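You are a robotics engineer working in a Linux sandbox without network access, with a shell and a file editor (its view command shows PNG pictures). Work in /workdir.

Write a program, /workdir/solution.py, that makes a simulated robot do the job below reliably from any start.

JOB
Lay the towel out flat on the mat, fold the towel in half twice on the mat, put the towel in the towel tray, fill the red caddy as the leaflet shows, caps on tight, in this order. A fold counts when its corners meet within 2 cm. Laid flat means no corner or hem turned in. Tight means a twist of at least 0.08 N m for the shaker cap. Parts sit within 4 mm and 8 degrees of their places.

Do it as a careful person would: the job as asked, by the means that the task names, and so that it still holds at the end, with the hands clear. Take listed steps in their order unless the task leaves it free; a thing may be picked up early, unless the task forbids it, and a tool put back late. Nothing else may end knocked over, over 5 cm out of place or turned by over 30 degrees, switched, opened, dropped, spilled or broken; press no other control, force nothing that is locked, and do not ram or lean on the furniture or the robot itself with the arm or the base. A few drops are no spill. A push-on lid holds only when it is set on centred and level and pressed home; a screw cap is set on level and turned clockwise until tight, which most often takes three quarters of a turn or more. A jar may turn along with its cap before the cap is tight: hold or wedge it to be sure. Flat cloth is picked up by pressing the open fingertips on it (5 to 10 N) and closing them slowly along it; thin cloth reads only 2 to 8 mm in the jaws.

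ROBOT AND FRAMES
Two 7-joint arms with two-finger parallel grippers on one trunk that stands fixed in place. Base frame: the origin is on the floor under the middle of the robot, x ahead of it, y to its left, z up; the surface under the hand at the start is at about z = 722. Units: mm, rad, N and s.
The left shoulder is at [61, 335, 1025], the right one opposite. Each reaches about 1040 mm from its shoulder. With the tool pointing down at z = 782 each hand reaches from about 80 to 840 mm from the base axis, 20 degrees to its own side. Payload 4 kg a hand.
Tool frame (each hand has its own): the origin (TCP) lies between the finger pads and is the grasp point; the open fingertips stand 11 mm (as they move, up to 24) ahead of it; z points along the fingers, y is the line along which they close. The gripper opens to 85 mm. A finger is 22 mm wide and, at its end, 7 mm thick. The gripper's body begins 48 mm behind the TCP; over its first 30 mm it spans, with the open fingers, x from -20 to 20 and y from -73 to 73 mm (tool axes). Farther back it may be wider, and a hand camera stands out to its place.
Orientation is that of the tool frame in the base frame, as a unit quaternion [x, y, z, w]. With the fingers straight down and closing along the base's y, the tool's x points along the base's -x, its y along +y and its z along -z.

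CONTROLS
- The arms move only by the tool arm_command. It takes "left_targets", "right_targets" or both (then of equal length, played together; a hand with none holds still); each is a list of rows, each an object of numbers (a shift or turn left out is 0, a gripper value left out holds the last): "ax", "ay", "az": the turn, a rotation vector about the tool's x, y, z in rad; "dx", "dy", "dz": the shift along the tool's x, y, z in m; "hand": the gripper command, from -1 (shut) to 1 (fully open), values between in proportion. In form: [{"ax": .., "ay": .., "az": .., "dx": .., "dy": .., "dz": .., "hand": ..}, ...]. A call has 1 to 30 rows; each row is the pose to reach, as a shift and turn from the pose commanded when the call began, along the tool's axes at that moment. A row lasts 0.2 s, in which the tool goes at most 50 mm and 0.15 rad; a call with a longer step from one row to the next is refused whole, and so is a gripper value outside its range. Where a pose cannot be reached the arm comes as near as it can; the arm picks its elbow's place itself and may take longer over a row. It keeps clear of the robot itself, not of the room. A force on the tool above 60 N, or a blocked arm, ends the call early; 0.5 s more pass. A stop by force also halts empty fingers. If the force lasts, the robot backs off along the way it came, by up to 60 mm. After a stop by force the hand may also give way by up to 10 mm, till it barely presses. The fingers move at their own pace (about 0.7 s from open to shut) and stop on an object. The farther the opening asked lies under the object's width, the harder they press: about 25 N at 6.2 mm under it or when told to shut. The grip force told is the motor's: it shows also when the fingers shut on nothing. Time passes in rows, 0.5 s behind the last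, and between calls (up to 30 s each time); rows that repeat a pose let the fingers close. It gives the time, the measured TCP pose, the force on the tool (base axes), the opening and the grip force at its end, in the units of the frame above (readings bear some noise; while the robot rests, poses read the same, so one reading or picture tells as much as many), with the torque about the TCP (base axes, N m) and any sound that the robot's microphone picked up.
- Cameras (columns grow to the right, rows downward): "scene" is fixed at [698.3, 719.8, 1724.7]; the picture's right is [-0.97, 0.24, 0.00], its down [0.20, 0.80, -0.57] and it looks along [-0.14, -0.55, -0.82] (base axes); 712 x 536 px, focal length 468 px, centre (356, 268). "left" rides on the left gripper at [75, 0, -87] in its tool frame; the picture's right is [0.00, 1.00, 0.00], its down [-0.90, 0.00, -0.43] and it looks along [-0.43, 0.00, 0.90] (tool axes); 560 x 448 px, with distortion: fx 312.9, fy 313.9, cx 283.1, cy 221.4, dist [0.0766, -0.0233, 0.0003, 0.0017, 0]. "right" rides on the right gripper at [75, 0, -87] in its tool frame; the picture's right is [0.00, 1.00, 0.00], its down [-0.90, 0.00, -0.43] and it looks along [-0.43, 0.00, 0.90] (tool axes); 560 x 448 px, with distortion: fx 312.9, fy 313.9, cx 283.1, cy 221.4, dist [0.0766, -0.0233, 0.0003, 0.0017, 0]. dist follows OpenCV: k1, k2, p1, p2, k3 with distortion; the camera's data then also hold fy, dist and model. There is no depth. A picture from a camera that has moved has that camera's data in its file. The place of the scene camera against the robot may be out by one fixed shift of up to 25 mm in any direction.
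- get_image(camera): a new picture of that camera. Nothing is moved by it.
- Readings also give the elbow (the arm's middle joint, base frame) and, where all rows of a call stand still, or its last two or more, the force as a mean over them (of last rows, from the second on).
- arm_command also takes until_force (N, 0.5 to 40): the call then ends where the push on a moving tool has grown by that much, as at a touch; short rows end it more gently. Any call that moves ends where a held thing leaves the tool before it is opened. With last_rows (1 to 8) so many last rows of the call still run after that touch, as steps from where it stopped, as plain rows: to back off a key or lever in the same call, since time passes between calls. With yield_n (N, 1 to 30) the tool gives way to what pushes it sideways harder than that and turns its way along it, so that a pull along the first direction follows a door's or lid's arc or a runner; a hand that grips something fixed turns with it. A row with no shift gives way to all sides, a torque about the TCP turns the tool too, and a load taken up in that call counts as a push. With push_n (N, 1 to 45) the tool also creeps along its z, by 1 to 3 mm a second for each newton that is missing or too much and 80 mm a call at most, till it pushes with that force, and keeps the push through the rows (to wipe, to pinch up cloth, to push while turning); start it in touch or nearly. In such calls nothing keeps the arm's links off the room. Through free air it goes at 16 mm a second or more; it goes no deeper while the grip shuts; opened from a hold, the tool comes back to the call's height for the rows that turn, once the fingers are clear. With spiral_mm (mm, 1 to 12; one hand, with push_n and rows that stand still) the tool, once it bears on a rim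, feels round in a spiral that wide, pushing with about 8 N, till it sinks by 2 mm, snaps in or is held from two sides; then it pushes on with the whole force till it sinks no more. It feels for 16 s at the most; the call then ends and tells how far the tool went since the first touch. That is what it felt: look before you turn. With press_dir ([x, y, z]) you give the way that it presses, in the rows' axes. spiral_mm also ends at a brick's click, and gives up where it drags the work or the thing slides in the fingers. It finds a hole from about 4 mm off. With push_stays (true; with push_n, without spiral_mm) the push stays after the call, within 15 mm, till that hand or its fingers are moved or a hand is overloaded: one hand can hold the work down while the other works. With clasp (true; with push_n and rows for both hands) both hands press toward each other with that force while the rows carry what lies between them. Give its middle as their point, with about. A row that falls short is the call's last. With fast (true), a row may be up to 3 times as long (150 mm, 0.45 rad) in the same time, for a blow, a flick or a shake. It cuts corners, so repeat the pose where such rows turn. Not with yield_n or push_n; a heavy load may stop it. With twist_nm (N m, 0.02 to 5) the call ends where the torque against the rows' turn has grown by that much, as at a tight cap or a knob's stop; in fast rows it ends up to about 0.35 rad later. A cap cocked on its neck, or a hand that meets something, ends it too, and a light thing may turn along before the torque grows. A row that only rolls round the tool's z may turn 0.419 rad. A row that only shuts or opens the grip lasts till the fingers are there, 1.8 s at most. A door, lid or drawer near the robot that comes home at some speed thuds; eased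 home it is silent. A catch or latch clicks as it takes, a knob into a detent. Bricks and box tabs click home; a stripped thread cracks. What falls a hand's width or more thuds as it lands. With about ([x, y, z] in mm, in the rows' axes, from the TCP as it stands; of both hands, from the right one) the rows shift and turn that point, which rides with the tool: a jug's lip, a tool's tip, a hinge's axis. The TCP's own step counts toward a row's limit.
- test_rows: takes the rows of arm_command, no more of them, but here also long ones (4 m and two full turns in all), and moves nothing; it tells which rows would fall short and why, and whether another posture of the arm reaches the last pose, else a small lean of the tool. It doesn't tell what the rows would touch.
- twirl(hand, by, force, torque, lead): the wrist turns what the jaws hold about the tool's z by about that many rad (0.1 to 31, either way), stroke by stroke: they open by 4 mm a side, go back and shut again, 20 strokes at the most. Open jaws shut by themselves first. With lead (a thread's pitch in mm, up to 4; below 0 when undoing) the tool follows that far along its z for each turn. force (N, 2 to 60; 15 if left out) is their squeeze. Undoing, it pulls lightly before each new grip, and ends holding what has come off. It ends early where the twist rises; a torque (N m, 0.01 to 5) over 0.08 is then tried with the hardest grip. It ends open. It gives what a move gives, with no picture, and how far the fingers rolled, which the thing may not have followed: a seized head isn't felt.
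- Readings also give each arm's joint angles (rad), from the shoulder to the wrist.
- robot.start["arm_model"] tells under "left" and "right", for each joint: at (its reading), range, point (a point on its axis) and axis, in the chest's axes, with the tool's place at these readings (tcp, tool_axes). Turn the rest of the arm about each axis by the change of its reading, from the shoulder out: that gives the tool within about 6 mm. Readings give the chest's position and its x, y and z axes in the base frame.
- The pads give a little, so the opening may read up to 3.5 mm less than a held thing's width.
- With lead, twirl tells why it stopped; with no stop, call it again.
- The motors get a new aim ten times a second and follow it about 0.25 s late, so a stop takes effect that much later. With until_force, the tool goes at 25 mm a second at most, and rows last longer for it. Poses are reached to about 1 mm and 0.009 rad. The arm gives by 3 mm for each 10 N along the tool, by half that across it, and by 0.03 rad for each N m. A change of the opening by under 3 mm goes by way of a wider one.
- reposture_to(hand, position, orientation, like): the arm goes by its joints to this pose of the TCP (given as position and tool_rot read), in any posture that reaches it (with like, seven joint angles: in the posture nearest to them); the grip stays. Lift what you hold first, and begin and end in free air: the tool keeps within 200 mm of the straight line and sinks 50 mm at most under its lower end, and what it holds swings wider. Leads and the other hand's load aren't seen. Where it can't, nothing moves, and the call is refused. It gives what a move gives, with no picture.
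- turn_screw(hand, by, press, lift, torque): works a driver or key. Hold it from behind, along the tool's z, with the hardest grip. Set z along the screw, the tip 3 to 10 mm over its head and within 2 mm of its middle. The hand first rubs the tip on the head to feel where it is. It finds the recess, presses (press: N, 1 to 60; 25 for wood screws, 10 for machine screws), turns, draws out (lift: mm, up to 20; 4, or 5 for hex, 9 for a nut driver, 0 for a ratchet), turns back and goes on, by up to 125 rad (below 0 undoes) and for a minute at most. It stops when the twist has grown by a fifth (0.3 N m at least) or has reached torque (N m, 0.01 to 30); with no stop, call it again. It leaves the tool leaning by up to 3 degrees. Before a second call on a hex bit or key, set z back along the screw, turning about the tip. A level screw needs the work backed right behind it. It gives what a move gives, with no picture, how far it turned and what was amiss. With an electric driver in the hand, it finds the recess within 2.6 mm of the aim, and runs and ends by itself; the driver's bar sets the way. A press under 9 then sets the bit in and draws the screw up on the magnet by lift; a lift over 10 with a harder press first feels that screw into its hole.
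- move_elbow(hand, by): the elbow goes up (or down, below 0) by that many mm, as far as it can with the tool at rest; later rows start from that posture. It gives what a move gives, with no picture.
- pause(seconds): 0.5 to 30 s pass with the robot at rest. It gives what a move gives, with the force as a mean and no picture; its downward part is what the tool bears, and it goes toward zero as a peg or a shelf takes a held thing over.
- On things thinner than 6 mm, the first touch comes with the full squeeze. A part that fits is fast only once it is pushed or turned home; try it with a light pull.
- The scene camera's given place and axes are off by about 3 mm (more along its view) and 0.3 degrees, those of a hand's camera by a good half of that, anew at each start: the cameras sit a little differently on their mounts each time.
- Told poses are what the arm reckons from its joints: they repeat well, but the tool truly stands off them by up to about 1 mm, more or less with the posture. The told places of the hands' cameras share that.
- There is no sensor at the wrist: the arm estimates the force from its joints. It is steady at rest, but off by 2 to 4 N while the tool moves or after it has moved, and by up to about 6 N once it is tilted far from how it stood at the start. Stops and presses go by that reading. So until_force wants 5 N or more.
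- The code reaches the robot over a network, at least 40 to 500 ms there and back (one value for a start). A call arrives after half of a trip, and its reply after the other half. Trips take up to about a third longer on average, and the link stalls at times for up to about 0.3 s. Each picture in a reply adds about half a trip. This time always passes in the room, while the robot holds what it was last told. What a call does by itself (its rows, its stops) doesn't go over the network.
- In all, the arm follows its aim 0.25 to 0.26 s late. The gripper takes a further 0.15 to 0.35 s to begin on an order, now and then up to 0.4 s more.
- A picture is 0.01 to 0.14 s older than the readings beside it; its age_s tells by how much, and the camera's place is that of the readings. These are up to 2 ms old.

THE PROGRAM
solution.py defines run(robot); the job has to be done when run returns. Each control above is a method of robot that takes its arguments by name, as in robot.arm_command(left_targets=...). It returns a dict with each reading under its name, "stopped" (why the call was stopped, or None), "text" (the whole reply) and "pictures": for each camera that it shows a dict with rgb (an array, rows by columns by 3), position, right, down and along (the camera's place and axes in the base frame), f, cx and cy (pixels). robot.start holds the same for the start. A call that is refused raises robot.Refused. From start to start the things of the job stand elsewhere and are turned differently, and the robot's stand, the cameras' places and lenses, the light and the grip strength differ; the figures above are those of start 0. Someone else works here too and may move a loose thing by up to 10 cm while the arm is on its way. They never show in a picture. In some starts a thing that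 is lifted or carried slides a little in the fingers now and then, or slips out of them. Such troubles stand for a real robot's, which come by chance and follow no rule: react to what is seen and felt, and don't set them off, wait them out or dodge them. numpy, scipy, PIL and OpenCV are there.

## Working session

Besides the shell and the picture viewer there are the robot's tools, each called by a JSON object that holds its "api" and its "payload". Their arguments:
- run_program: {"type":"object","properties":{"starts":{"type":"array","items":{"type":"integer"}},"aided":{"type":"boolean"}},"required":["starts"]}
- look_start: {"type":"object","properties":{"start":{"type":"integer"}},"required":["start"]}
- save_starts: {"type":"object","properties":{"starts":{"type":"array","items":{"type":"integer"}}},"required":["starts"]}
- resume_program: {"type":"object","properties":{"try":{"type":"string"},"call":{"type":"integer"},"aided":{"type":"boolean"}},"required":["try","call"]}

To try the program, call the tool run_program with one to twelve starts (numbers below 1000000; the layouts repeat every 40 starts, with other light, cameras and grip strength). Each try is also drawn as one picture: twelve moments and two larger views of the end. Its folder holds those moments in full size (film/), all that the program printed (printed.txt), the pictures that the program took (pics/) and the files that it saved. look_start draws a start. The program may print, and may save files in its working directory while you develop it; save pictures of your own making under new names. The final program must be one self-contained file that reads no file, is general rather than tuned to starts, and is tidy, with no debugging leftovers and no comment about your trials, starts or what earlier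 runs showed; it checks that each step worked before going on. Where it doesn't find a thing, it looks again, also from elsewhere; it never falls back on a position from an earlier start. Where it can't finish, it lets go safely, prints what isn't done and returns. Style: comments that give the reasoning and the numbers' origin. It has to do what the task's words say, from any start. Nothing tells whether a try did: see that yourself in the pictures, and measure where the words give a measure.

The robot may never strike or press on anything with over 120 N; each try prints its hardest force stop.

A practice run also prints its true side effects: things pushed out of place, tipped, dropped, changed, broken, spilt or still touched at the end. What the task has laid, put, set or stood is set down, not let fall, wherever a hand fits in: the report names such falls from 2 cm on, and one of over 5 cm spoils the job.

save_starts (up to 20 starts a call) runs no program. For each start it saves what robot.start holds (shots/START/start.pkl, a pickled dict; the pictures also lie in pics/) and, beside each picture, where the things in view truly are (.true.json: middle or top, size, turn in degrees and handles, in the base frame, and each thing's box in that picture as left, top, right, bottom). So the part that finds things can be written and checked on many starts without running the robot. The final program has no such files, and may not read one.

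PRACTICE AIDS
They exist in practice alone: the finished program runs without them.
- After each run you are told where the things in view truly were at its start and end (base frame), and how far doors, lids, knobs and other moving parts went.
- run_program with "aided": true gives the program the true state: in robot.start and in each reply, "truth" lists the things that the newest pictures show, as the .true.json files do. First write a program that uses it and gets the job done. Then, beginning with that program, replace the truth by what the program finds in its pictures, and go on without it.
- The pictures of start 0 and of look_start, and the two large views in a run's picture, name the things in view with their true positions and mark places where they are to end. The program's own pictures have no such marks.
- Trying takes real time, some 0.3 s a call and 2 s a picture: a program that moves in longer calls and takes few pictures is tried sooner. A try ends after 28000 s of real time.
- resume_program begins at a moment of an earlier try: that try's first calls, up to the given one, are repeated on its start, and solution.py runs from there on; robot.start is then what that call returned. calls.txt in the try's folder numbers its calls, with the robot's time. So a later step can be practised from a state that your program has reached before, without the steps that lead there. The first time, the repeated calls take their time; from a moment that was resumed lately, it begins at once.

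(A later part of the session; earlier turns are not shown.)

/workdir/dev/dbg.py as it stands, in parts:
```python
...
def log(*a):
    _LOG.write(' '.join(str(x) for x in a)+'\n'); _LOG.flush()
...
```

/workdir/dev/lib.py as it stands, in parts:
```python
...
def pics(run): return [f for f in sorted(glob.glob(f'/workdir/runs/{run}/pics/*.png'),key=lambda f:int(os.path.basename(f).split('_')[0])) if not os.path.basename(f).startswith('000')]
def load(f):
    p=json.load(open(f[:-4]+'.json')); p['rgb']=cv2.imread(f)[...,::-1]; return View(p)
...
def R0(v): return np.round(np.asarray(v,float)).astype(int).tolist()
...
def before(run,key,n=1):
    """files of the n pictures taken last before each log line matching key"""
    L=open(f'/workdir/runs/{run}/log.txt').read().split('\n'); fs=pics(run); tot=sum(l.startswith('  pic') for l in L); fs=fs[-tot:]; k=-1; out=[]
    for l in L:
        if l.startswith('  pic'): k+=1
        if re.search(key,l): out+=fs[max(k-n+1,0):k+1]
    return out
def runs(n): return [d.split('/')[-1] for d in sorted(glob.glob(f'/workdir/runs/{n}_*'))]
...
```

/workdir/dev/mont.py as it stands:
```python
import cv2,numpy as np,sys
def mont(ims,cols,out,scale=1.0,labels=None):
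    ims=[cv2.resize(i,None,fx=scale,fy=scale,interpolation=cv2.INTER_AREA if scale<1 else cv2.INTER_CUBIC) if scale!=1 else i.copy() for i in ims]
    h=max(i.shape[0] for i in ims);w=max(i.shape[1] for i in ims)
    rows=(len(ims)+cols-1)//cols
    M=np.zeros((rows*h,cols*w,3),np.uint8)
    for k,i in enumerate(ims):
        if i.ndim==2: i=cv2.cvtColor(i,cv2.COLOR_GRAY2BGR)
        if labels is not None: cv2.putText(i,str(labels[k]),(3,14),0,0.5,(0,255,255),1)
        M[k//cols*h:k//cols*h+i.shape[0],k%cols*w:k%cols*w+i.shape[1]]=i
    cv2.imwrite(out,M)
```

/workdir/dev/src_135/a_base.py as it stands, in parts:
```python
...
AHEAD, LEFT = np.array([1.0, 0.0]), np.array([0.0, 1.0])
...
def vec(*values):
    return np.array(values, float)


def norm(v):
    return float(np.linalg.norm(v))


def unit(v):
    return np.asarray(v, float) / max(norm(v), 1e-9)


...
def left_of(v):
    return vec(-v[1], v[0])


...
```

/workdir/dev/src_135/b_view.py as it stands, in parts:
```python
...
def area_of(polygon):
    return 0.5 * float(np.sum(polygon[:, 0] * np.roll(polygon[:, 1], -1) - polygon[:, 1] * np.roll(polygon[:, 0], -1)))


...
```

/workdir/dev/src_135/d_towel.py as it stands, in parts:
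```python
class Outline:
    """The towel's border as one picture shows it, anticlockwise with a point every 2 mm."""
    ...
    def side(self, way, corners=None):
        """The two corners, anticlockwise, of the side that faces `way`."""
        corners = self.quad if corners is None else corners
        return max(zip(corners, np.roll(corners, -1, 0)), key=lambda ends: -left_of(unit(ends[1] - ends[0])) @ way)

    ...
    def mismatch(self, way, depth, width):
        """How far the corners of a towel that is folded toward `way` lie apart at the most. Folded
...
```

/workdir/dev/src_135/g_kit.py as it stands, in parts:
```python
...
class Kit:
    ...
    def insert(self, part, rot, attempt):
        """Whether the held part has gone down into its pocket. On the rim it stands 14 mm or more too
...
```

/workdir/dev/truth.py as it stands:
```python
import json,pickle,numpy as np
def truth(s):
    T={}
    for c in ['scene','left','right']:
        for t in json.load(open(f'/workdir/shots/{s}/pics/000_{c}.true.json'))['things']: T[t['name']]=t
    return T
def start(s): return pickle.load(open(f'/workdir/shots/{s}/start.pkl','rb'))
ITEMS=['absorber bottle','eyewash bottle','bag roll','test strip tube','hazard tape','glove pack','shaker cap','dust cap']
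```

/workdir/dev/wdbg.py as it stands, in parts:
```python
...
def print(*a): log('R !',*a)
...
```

View /workdir/dev/a.png

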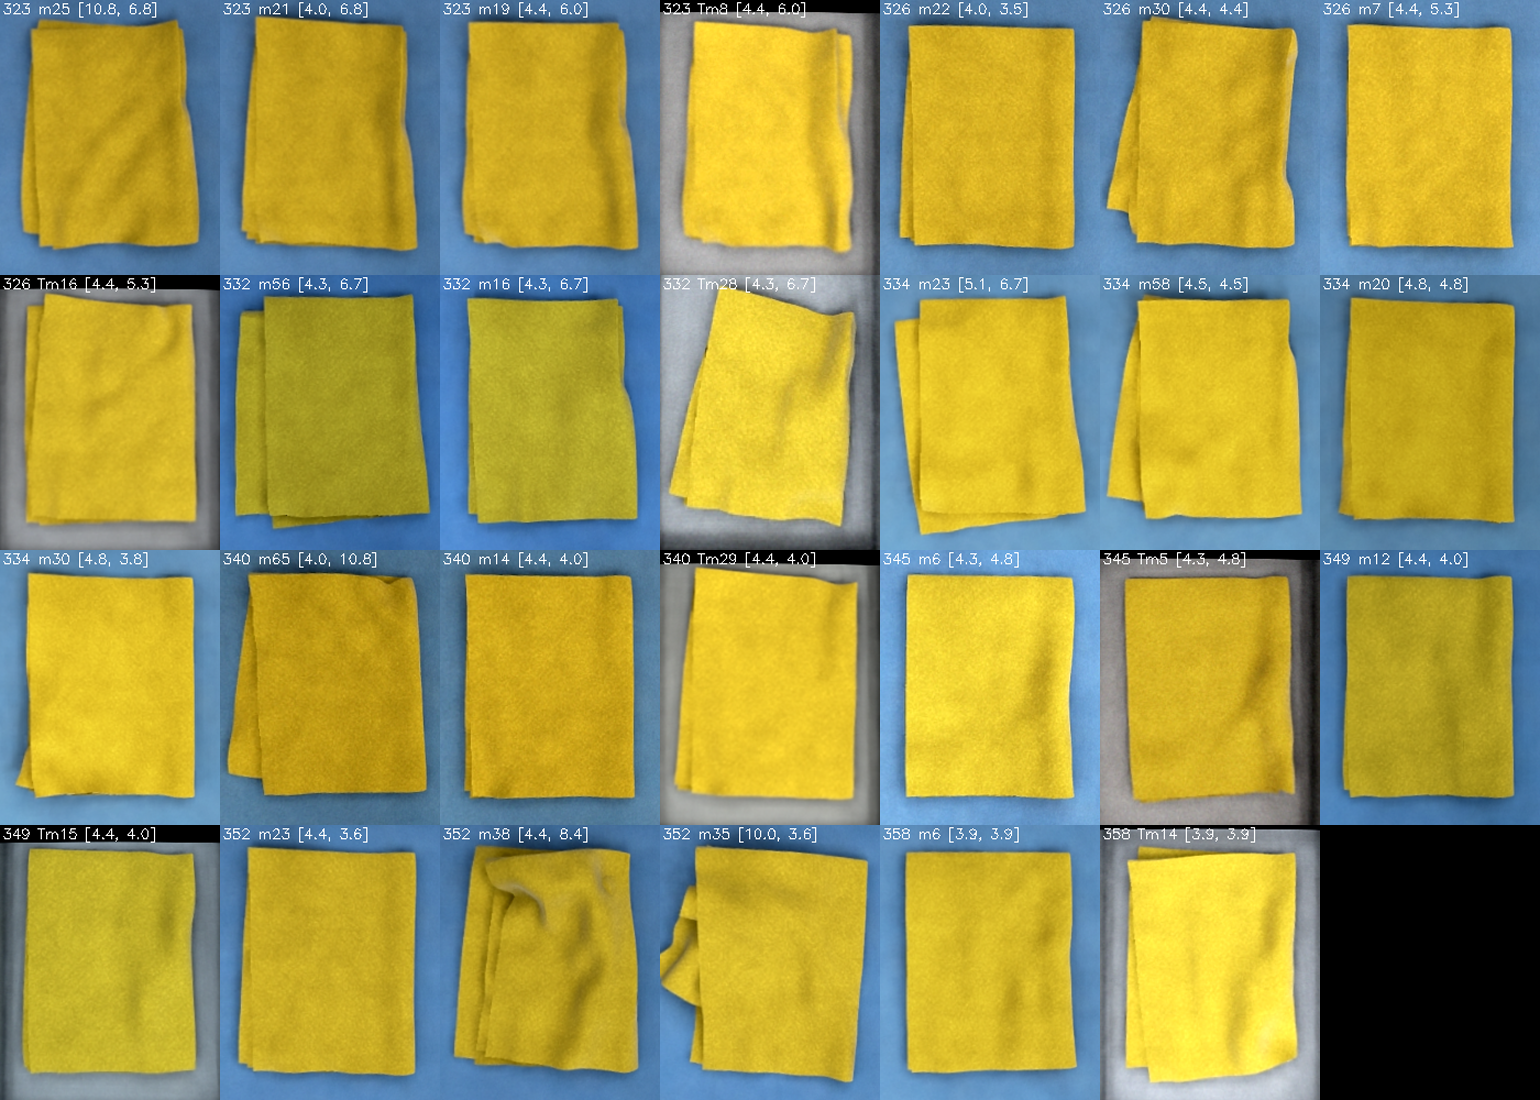

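View /workdir/dev/b.png

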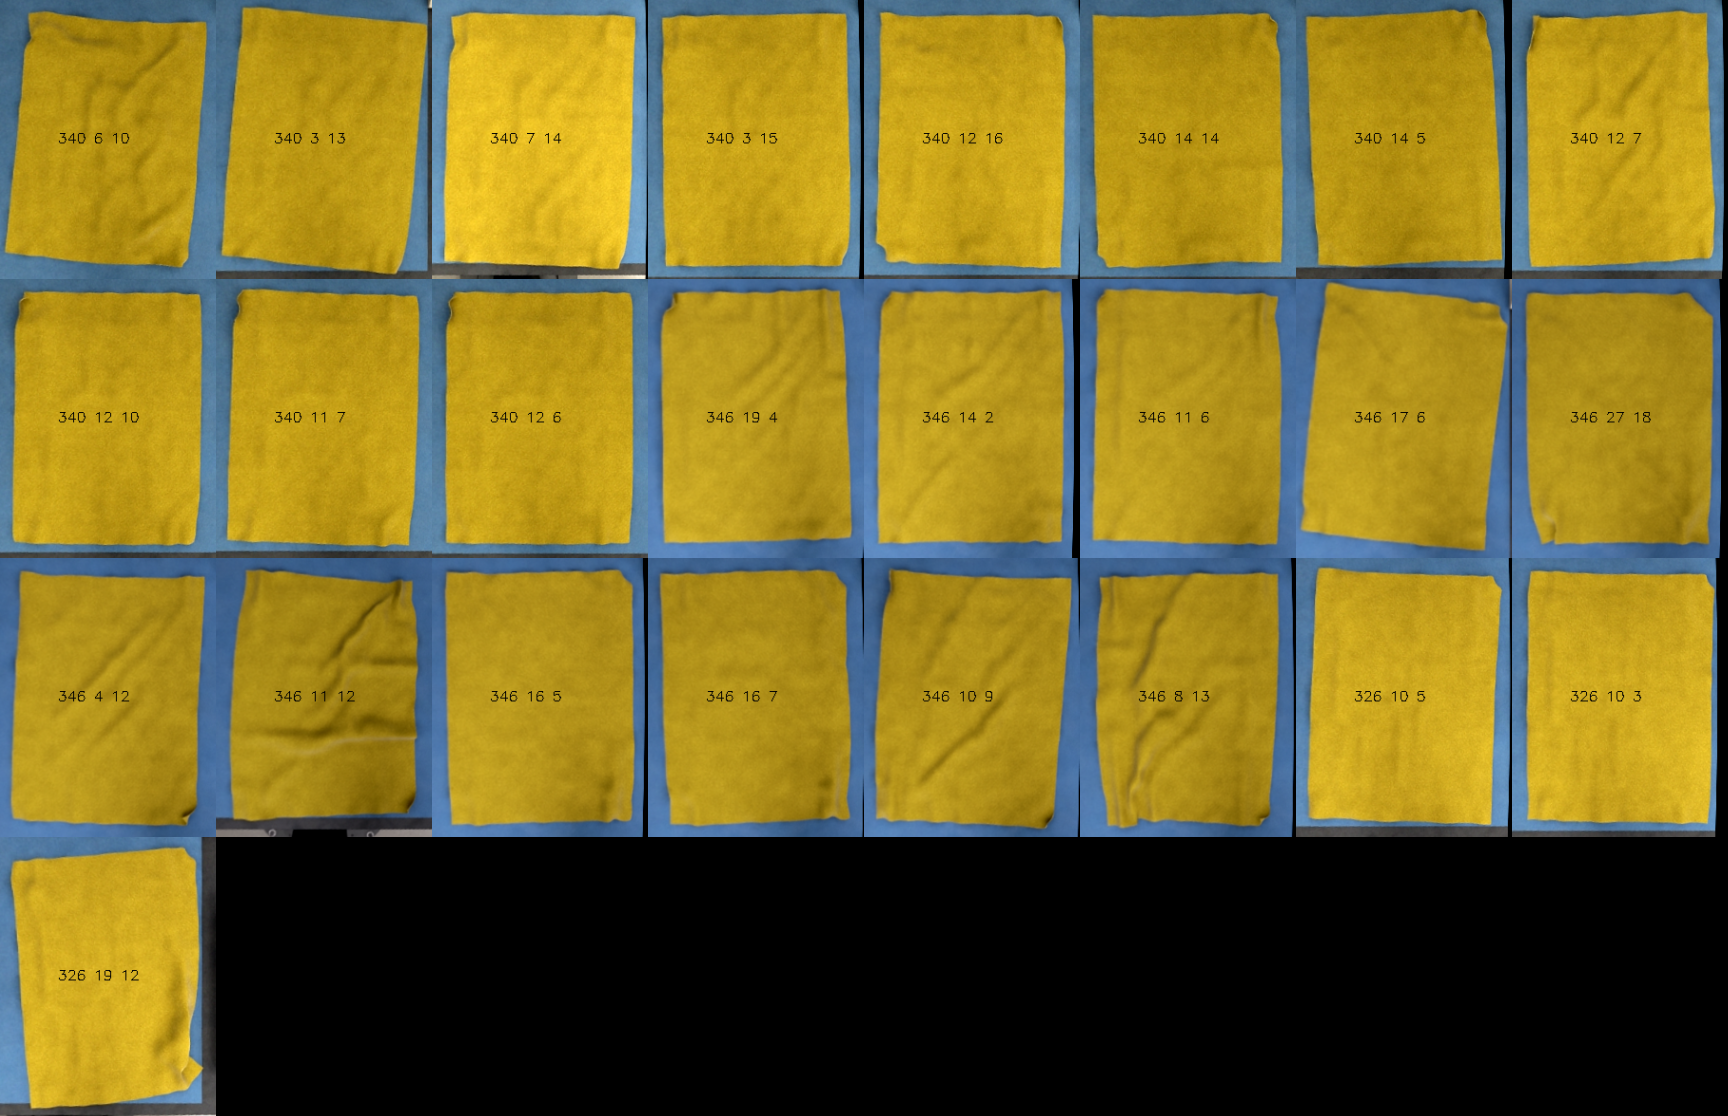

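```bash
cd /workdir; cat > /tmp/n.py <<'E'
import sys;sys.path.insert(0,'/workdir/dev')
from lib import *
def feats(o,way=-LEFT):
    a,b=o.side(way); along=unit(b-a)
    across,deep=(o.points-(a+b)/2)@along,(o.points-a)@left_of(along)
    near=deep[across<-50].max(); far=deep[across>50].max(); side=np.ptp(across[deep>104])-200
    # notch: bounding corner of the near hem corner to the outline
    m=(across<-50)&(deep>104); c=vec(across[m].min(),deep[m].max()); P=np.c_[across,deep][m]
    t1=P[np.argmax(P@vec(-1,0.3))]; t2=P[np.argmax(P@vec(-0.3,1))]
    return R0([near,far,side,norm(t1-t2),np.linalg.norm(P-c,axis=1).min()])
rows=[]
for r in runs('130')+runs('121'):
    try: D=json.load(open(f'runs/{r}/outl.json'))
    except Exception: continue
    seen=set()
    for d in D:
        if d['distance']!=330: continue
        o=Outline.__new__(Outline); o.points=np.array(d['points']); o.middle=o.points.mean(0); o.area=area_of(o.points)
        C=np.array(d['own']); S=max(norm(a-b) for a in C for b in C); tray=C[:,1].mean()<-150
        if S<45: rows.append((int(tray),round(S),round(o.mismatch(-LEFT,148,200)),feats(o),r[:3],R0(C[d['order']][:,1]-C[:,1].max())))
T={'323':18,'345':18,'358':27,'326':16,'349':9}
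for r in runs('135'):
    if r[9:] in T:
        o=Outline(load(before(r,'^R STOWED',2)[0]),z=728.0); rows.append((1,T[r[9:]],round(o.mismatch(-LEFT,148,200)),feats(o),'135',''))
for x in sorted(rows): print(*x)
print()
for r in runs('135'):
    L=open(f'runs/{r}/log.txt').read().split('\n'); fs=pics(r); tot=sum(l.startswith('  pic') for l in L); fs=fs[-tot:]; k=-1; stage=0
    for l in L:
        if l.startswith('  pic'): k+=1
        if l.startswith('R FLAT'): stage=0
        if re.match(r'R m\d',l):
            stage+=1
            if stage>=2: print(r[9:],'T'*(stage==3),l[2:],feats(Outline(load(fs[k if stage==2 else k-1]),z=724 if stage==2 else 728)),end='; ')
E
python3 /tmp/n.py
```

```text
0 9 7 [152, 149, 0, 2, 4] 130 [-7, 0, -8, -3]
0 10 8 [152, 150, 2, 2, 4] 130 [-9, -1, 0, -4]
0 11 7 [150, 152, -1, 4, 2] 130 [-11, 0, -4, -2]
0 12 11 [149, 143, 5, 4, 4] 121 [-10, 0, 0, 0]
0 12 16 [156, 142, 5, 11, 8] 130 [-10, -4, 0, -8]
0 13 13 [155, 151, 0, 13, 7] 121 [-12, -3, 0, -9]
0 13 16 [156, 146, 3, 8, 7] 130 [-13, 0, -7, -7]
0 16 18 [156, 146, 6, 8, 7] 130 [-15, -3, 0, -10]
0 17 25 [160, 152, 3, 19, 6] 130 [-15, -10, 0, -14]
0 18 10 [153, 152, 4, 11, 6] 121 [-17, 0, -3, -6]
0 20 12 [150, 154, 4, 9, 5] 121 [-18, -1, 0, -3]
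0 21 24 [159, 149, 5, 20, 13] 130 [-19, 0, -12, -17]
0 22 11 [152, 152, 8, 2, 6] 121 [-22, -1, 0, -4]
0 26 32 [164, 152, 1, 25, 16] 121 [-22, -15, 0, -17]
0 33 35 [165, 149, 10, 28, 18] 130 [-27, -19, 0, -17]
0 34 16 [153, 140, 3, 2, 6] 130 [-18, -1, 0, -17]
0 36 37 [162, 157, 23, 36, 15] 121 [-33, 0, -9, -10]
0 36 49 [172, 154, 8, 39, 22] 130 [-29, 0, -21, -27]
0 37 35 [162, 154, 21, 39, 18] 121 [-19, -6, 0, -20]
0 42 29 [162, 153, 10, 19, 15] 121 [-39, -15, 0, -13]
1 9 15 [155, 150, 3, 10, 6] 135 
1 11 9 [152, 151, 3, 4, 4] 130 [-10, -1, 0, -7]
1 11 12 [153, 145, 7, 14, 9] 130 [-5, 0, -2, -10]
1 12 17 [153, 140, 5, 10, 6] 121 [-11, 0, -2, -4]
1 13 15 [155, 145, 6, 4, 5] 130 [-8, 0, -2, -8]
1 14 10 [153, 152, 3, 4, 5] 130 [-6, -3, 0, -13]
1 14 16 [156, 153, 3, 9, 4] 130 [-14, 0, -3, -6]
1 16 16 [154, 152, 9, 2, 4] 135 
1 17 15 [155, 151, 3, 13, 8] 121 [-15, 0, 0, -8]
1 17 27 [161, 147, 5, 19, 9] 130 [-14, 0, -2, -14]
1 18 5 [148, 150, 3, 10, 6] 135 
1 18 8 [152, 147, 3, 10, 11] 135 
1 18 13 [154, 150, 0, 16, 8] 121 [-16, -2, 0, -11]
1 21 25 [159, 153, 11, 4, 6] 130 [-15, -1, 0, -12]
1 22 10 [151, 150, 9, 22, 7] 121 [-18, 0, 0, -3]
1 26 44 [169, 150, 8, 27, 18] 130 [-21, 0, -17, -21]
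1 27 14 [152, 152, 13, 27, 13] 135 
1 30 32 [164, 151, 7, 33, 14] 121 [-24, -5, 0, -17]
1 34 25 [160, 152, 10, 35, 20] 121 [-16, 0, -1, -27]
1 35 14 [150, 141, 3, 6, 5] 130 [-16, -1, 0, -16]

323  m25 [160, 145, 9, 22, 15]; 323  m21 [158, 143, 10, 20, 11]; 323  m19 [157, 146, 8, 15, 13]; 323 T m8 [152, 147, 3, 10, 11]; 326  m22 [158, 153, 1, 17, 7]; 326  m30 [162, 142, 6, 42, 27]; 326  m7 [150, 150, 3, 2, 4]; 326 T m16 [154, 152, 9, 2, 4]; 332  m56 [175, 162, 10, 38, 15]; 332  m16 [155, 142, 8, 14, 9]; 332 T m28 [158, 134, 4, 22, 14]; 334  m23 [156, 157, 13, 4, 5]; 334  m58 [176, 154, 4, 42, 23]; 334  m20 [158, 152, 2, 15, 6]; 334  m30 [162, 152, 5, 22, 11]; 340  m65 [181, 160, 4, 40, 22]; 340  m14 [155, 153, 5, 11, 5]; 340 T m29 [162, 153, 6, 10, 7]; 345  m6 [150, 152, 3, 2, 3]; 345 T m5 [148, 150, 3, 10, 6]; 349  m12 [155, 151, 2, 10, 7]; 349 T m15 [155, 150, 3, 10, 6]; 352  m23 [159, 154, 5, 15, 9]; 352  m38 [167, 150, 2, 22, 11]; 352  m35 [149, 166, 3, 15, 6]; 358  m6 [151, 151, 2, 6, 4]; 358 T m14 [152, 152, 13, 27, 13]; 
```

```bash
cd /workdir; ls src dev | head -80; wc -l src/*.py; grep -n "mismatch\|GOES\|FOLD_LIMIT\|ONCE_FOLDED\|TWICE_FOLDED\|^import\|^from" src/*.py
```

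```text
dev:
a.png
arms.py
b.png
base0.py
call.py
counter.txt
cte.py
dbg.py
e1.py
e10.py
e11.py
e12.py
e13.py
e2.py
e20.py
e21.py
e22.py
e23.py
e24.py
e25.py
e26.py
e27.py
e28.py
e29.py
e3.py
e30.py
e31.py
e32.py
e33.py
e34.py
e35.py
e36.py
e37.py
e38.py
e39.py
e4.py
e40.py
e41.py
e42.py
e43.py
e44.py
e45.py
e46.py
e47.py
e48.py
e49.py
e5.py
e50.py
e51.py
e52.py
e53.py
e54.py
e55.py
e56.py
e57.py
e6.py
e7.py
e8.py
e9.py
ec.py
f1.py
f2.py
f3.py
flatstat.py
h1.py
h2.py
kdbg.py
ksum.sh
last.sh
lib.py
lr.sh
lz.sh
m0.png
m1.png
mk.sh
mont.py
mw.sh
old_towel.py
old_towel2.py
   363 src/a_base.py
   141 src/b_view.py
    62 src/c_table.py
   606 src/d_towel.py
   178 src/e_shapes.py
    87 src/f_caddy.py
   497 src/g_kit.py
   129 src/z_run.py
  2063 total
src/a_base.py:15:import collections
src/a_base.py:16:import copy
src/a_base.py:17:import functools
src/a_base.py:18:import itertools
src/a_base.py:20:import numpy as np
src/a_base.py:21:import cv2
src/a_base.py:22:from scipy import ndimage
src/a_base.py:23:from scipy.optimize import least_squares
src/a_base.py:24:from scipy.spatial.transform import Rotation
src/a_base.py:43:ONCE_FOLDED, TWICE_FOLDED = (199.0, 296.0), (148.0, 200.0)     # from the fold to the hems, and along the fold
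src/a_base.py:45:FOLD_LIMIT = 20.0                   # how near the corners have to meet, from the job
src/a_base.py:46:GOES = 25                           # at the towel; each takes some five minutes
src/d_towel.py:66:    def mismatch(self, way, depth, width):
src/z_run.py:66:        if once.mismatch(AHEAD, *ONCE_FOLDED) > FOLD_LIMIT / 2:
src/z_run.py:69:        if twice.mismatch(-LEFT, *TWICE_FOLDED) > FOLD_LIMIT:
src/z_run.py:77:        if stowed.mismatch(-left_of(heading(self.tray[1])), *TWICE_FOLDED) > FOLD_LIMIT:
src/z_run.py:82:        for _ in range(GOES):
```

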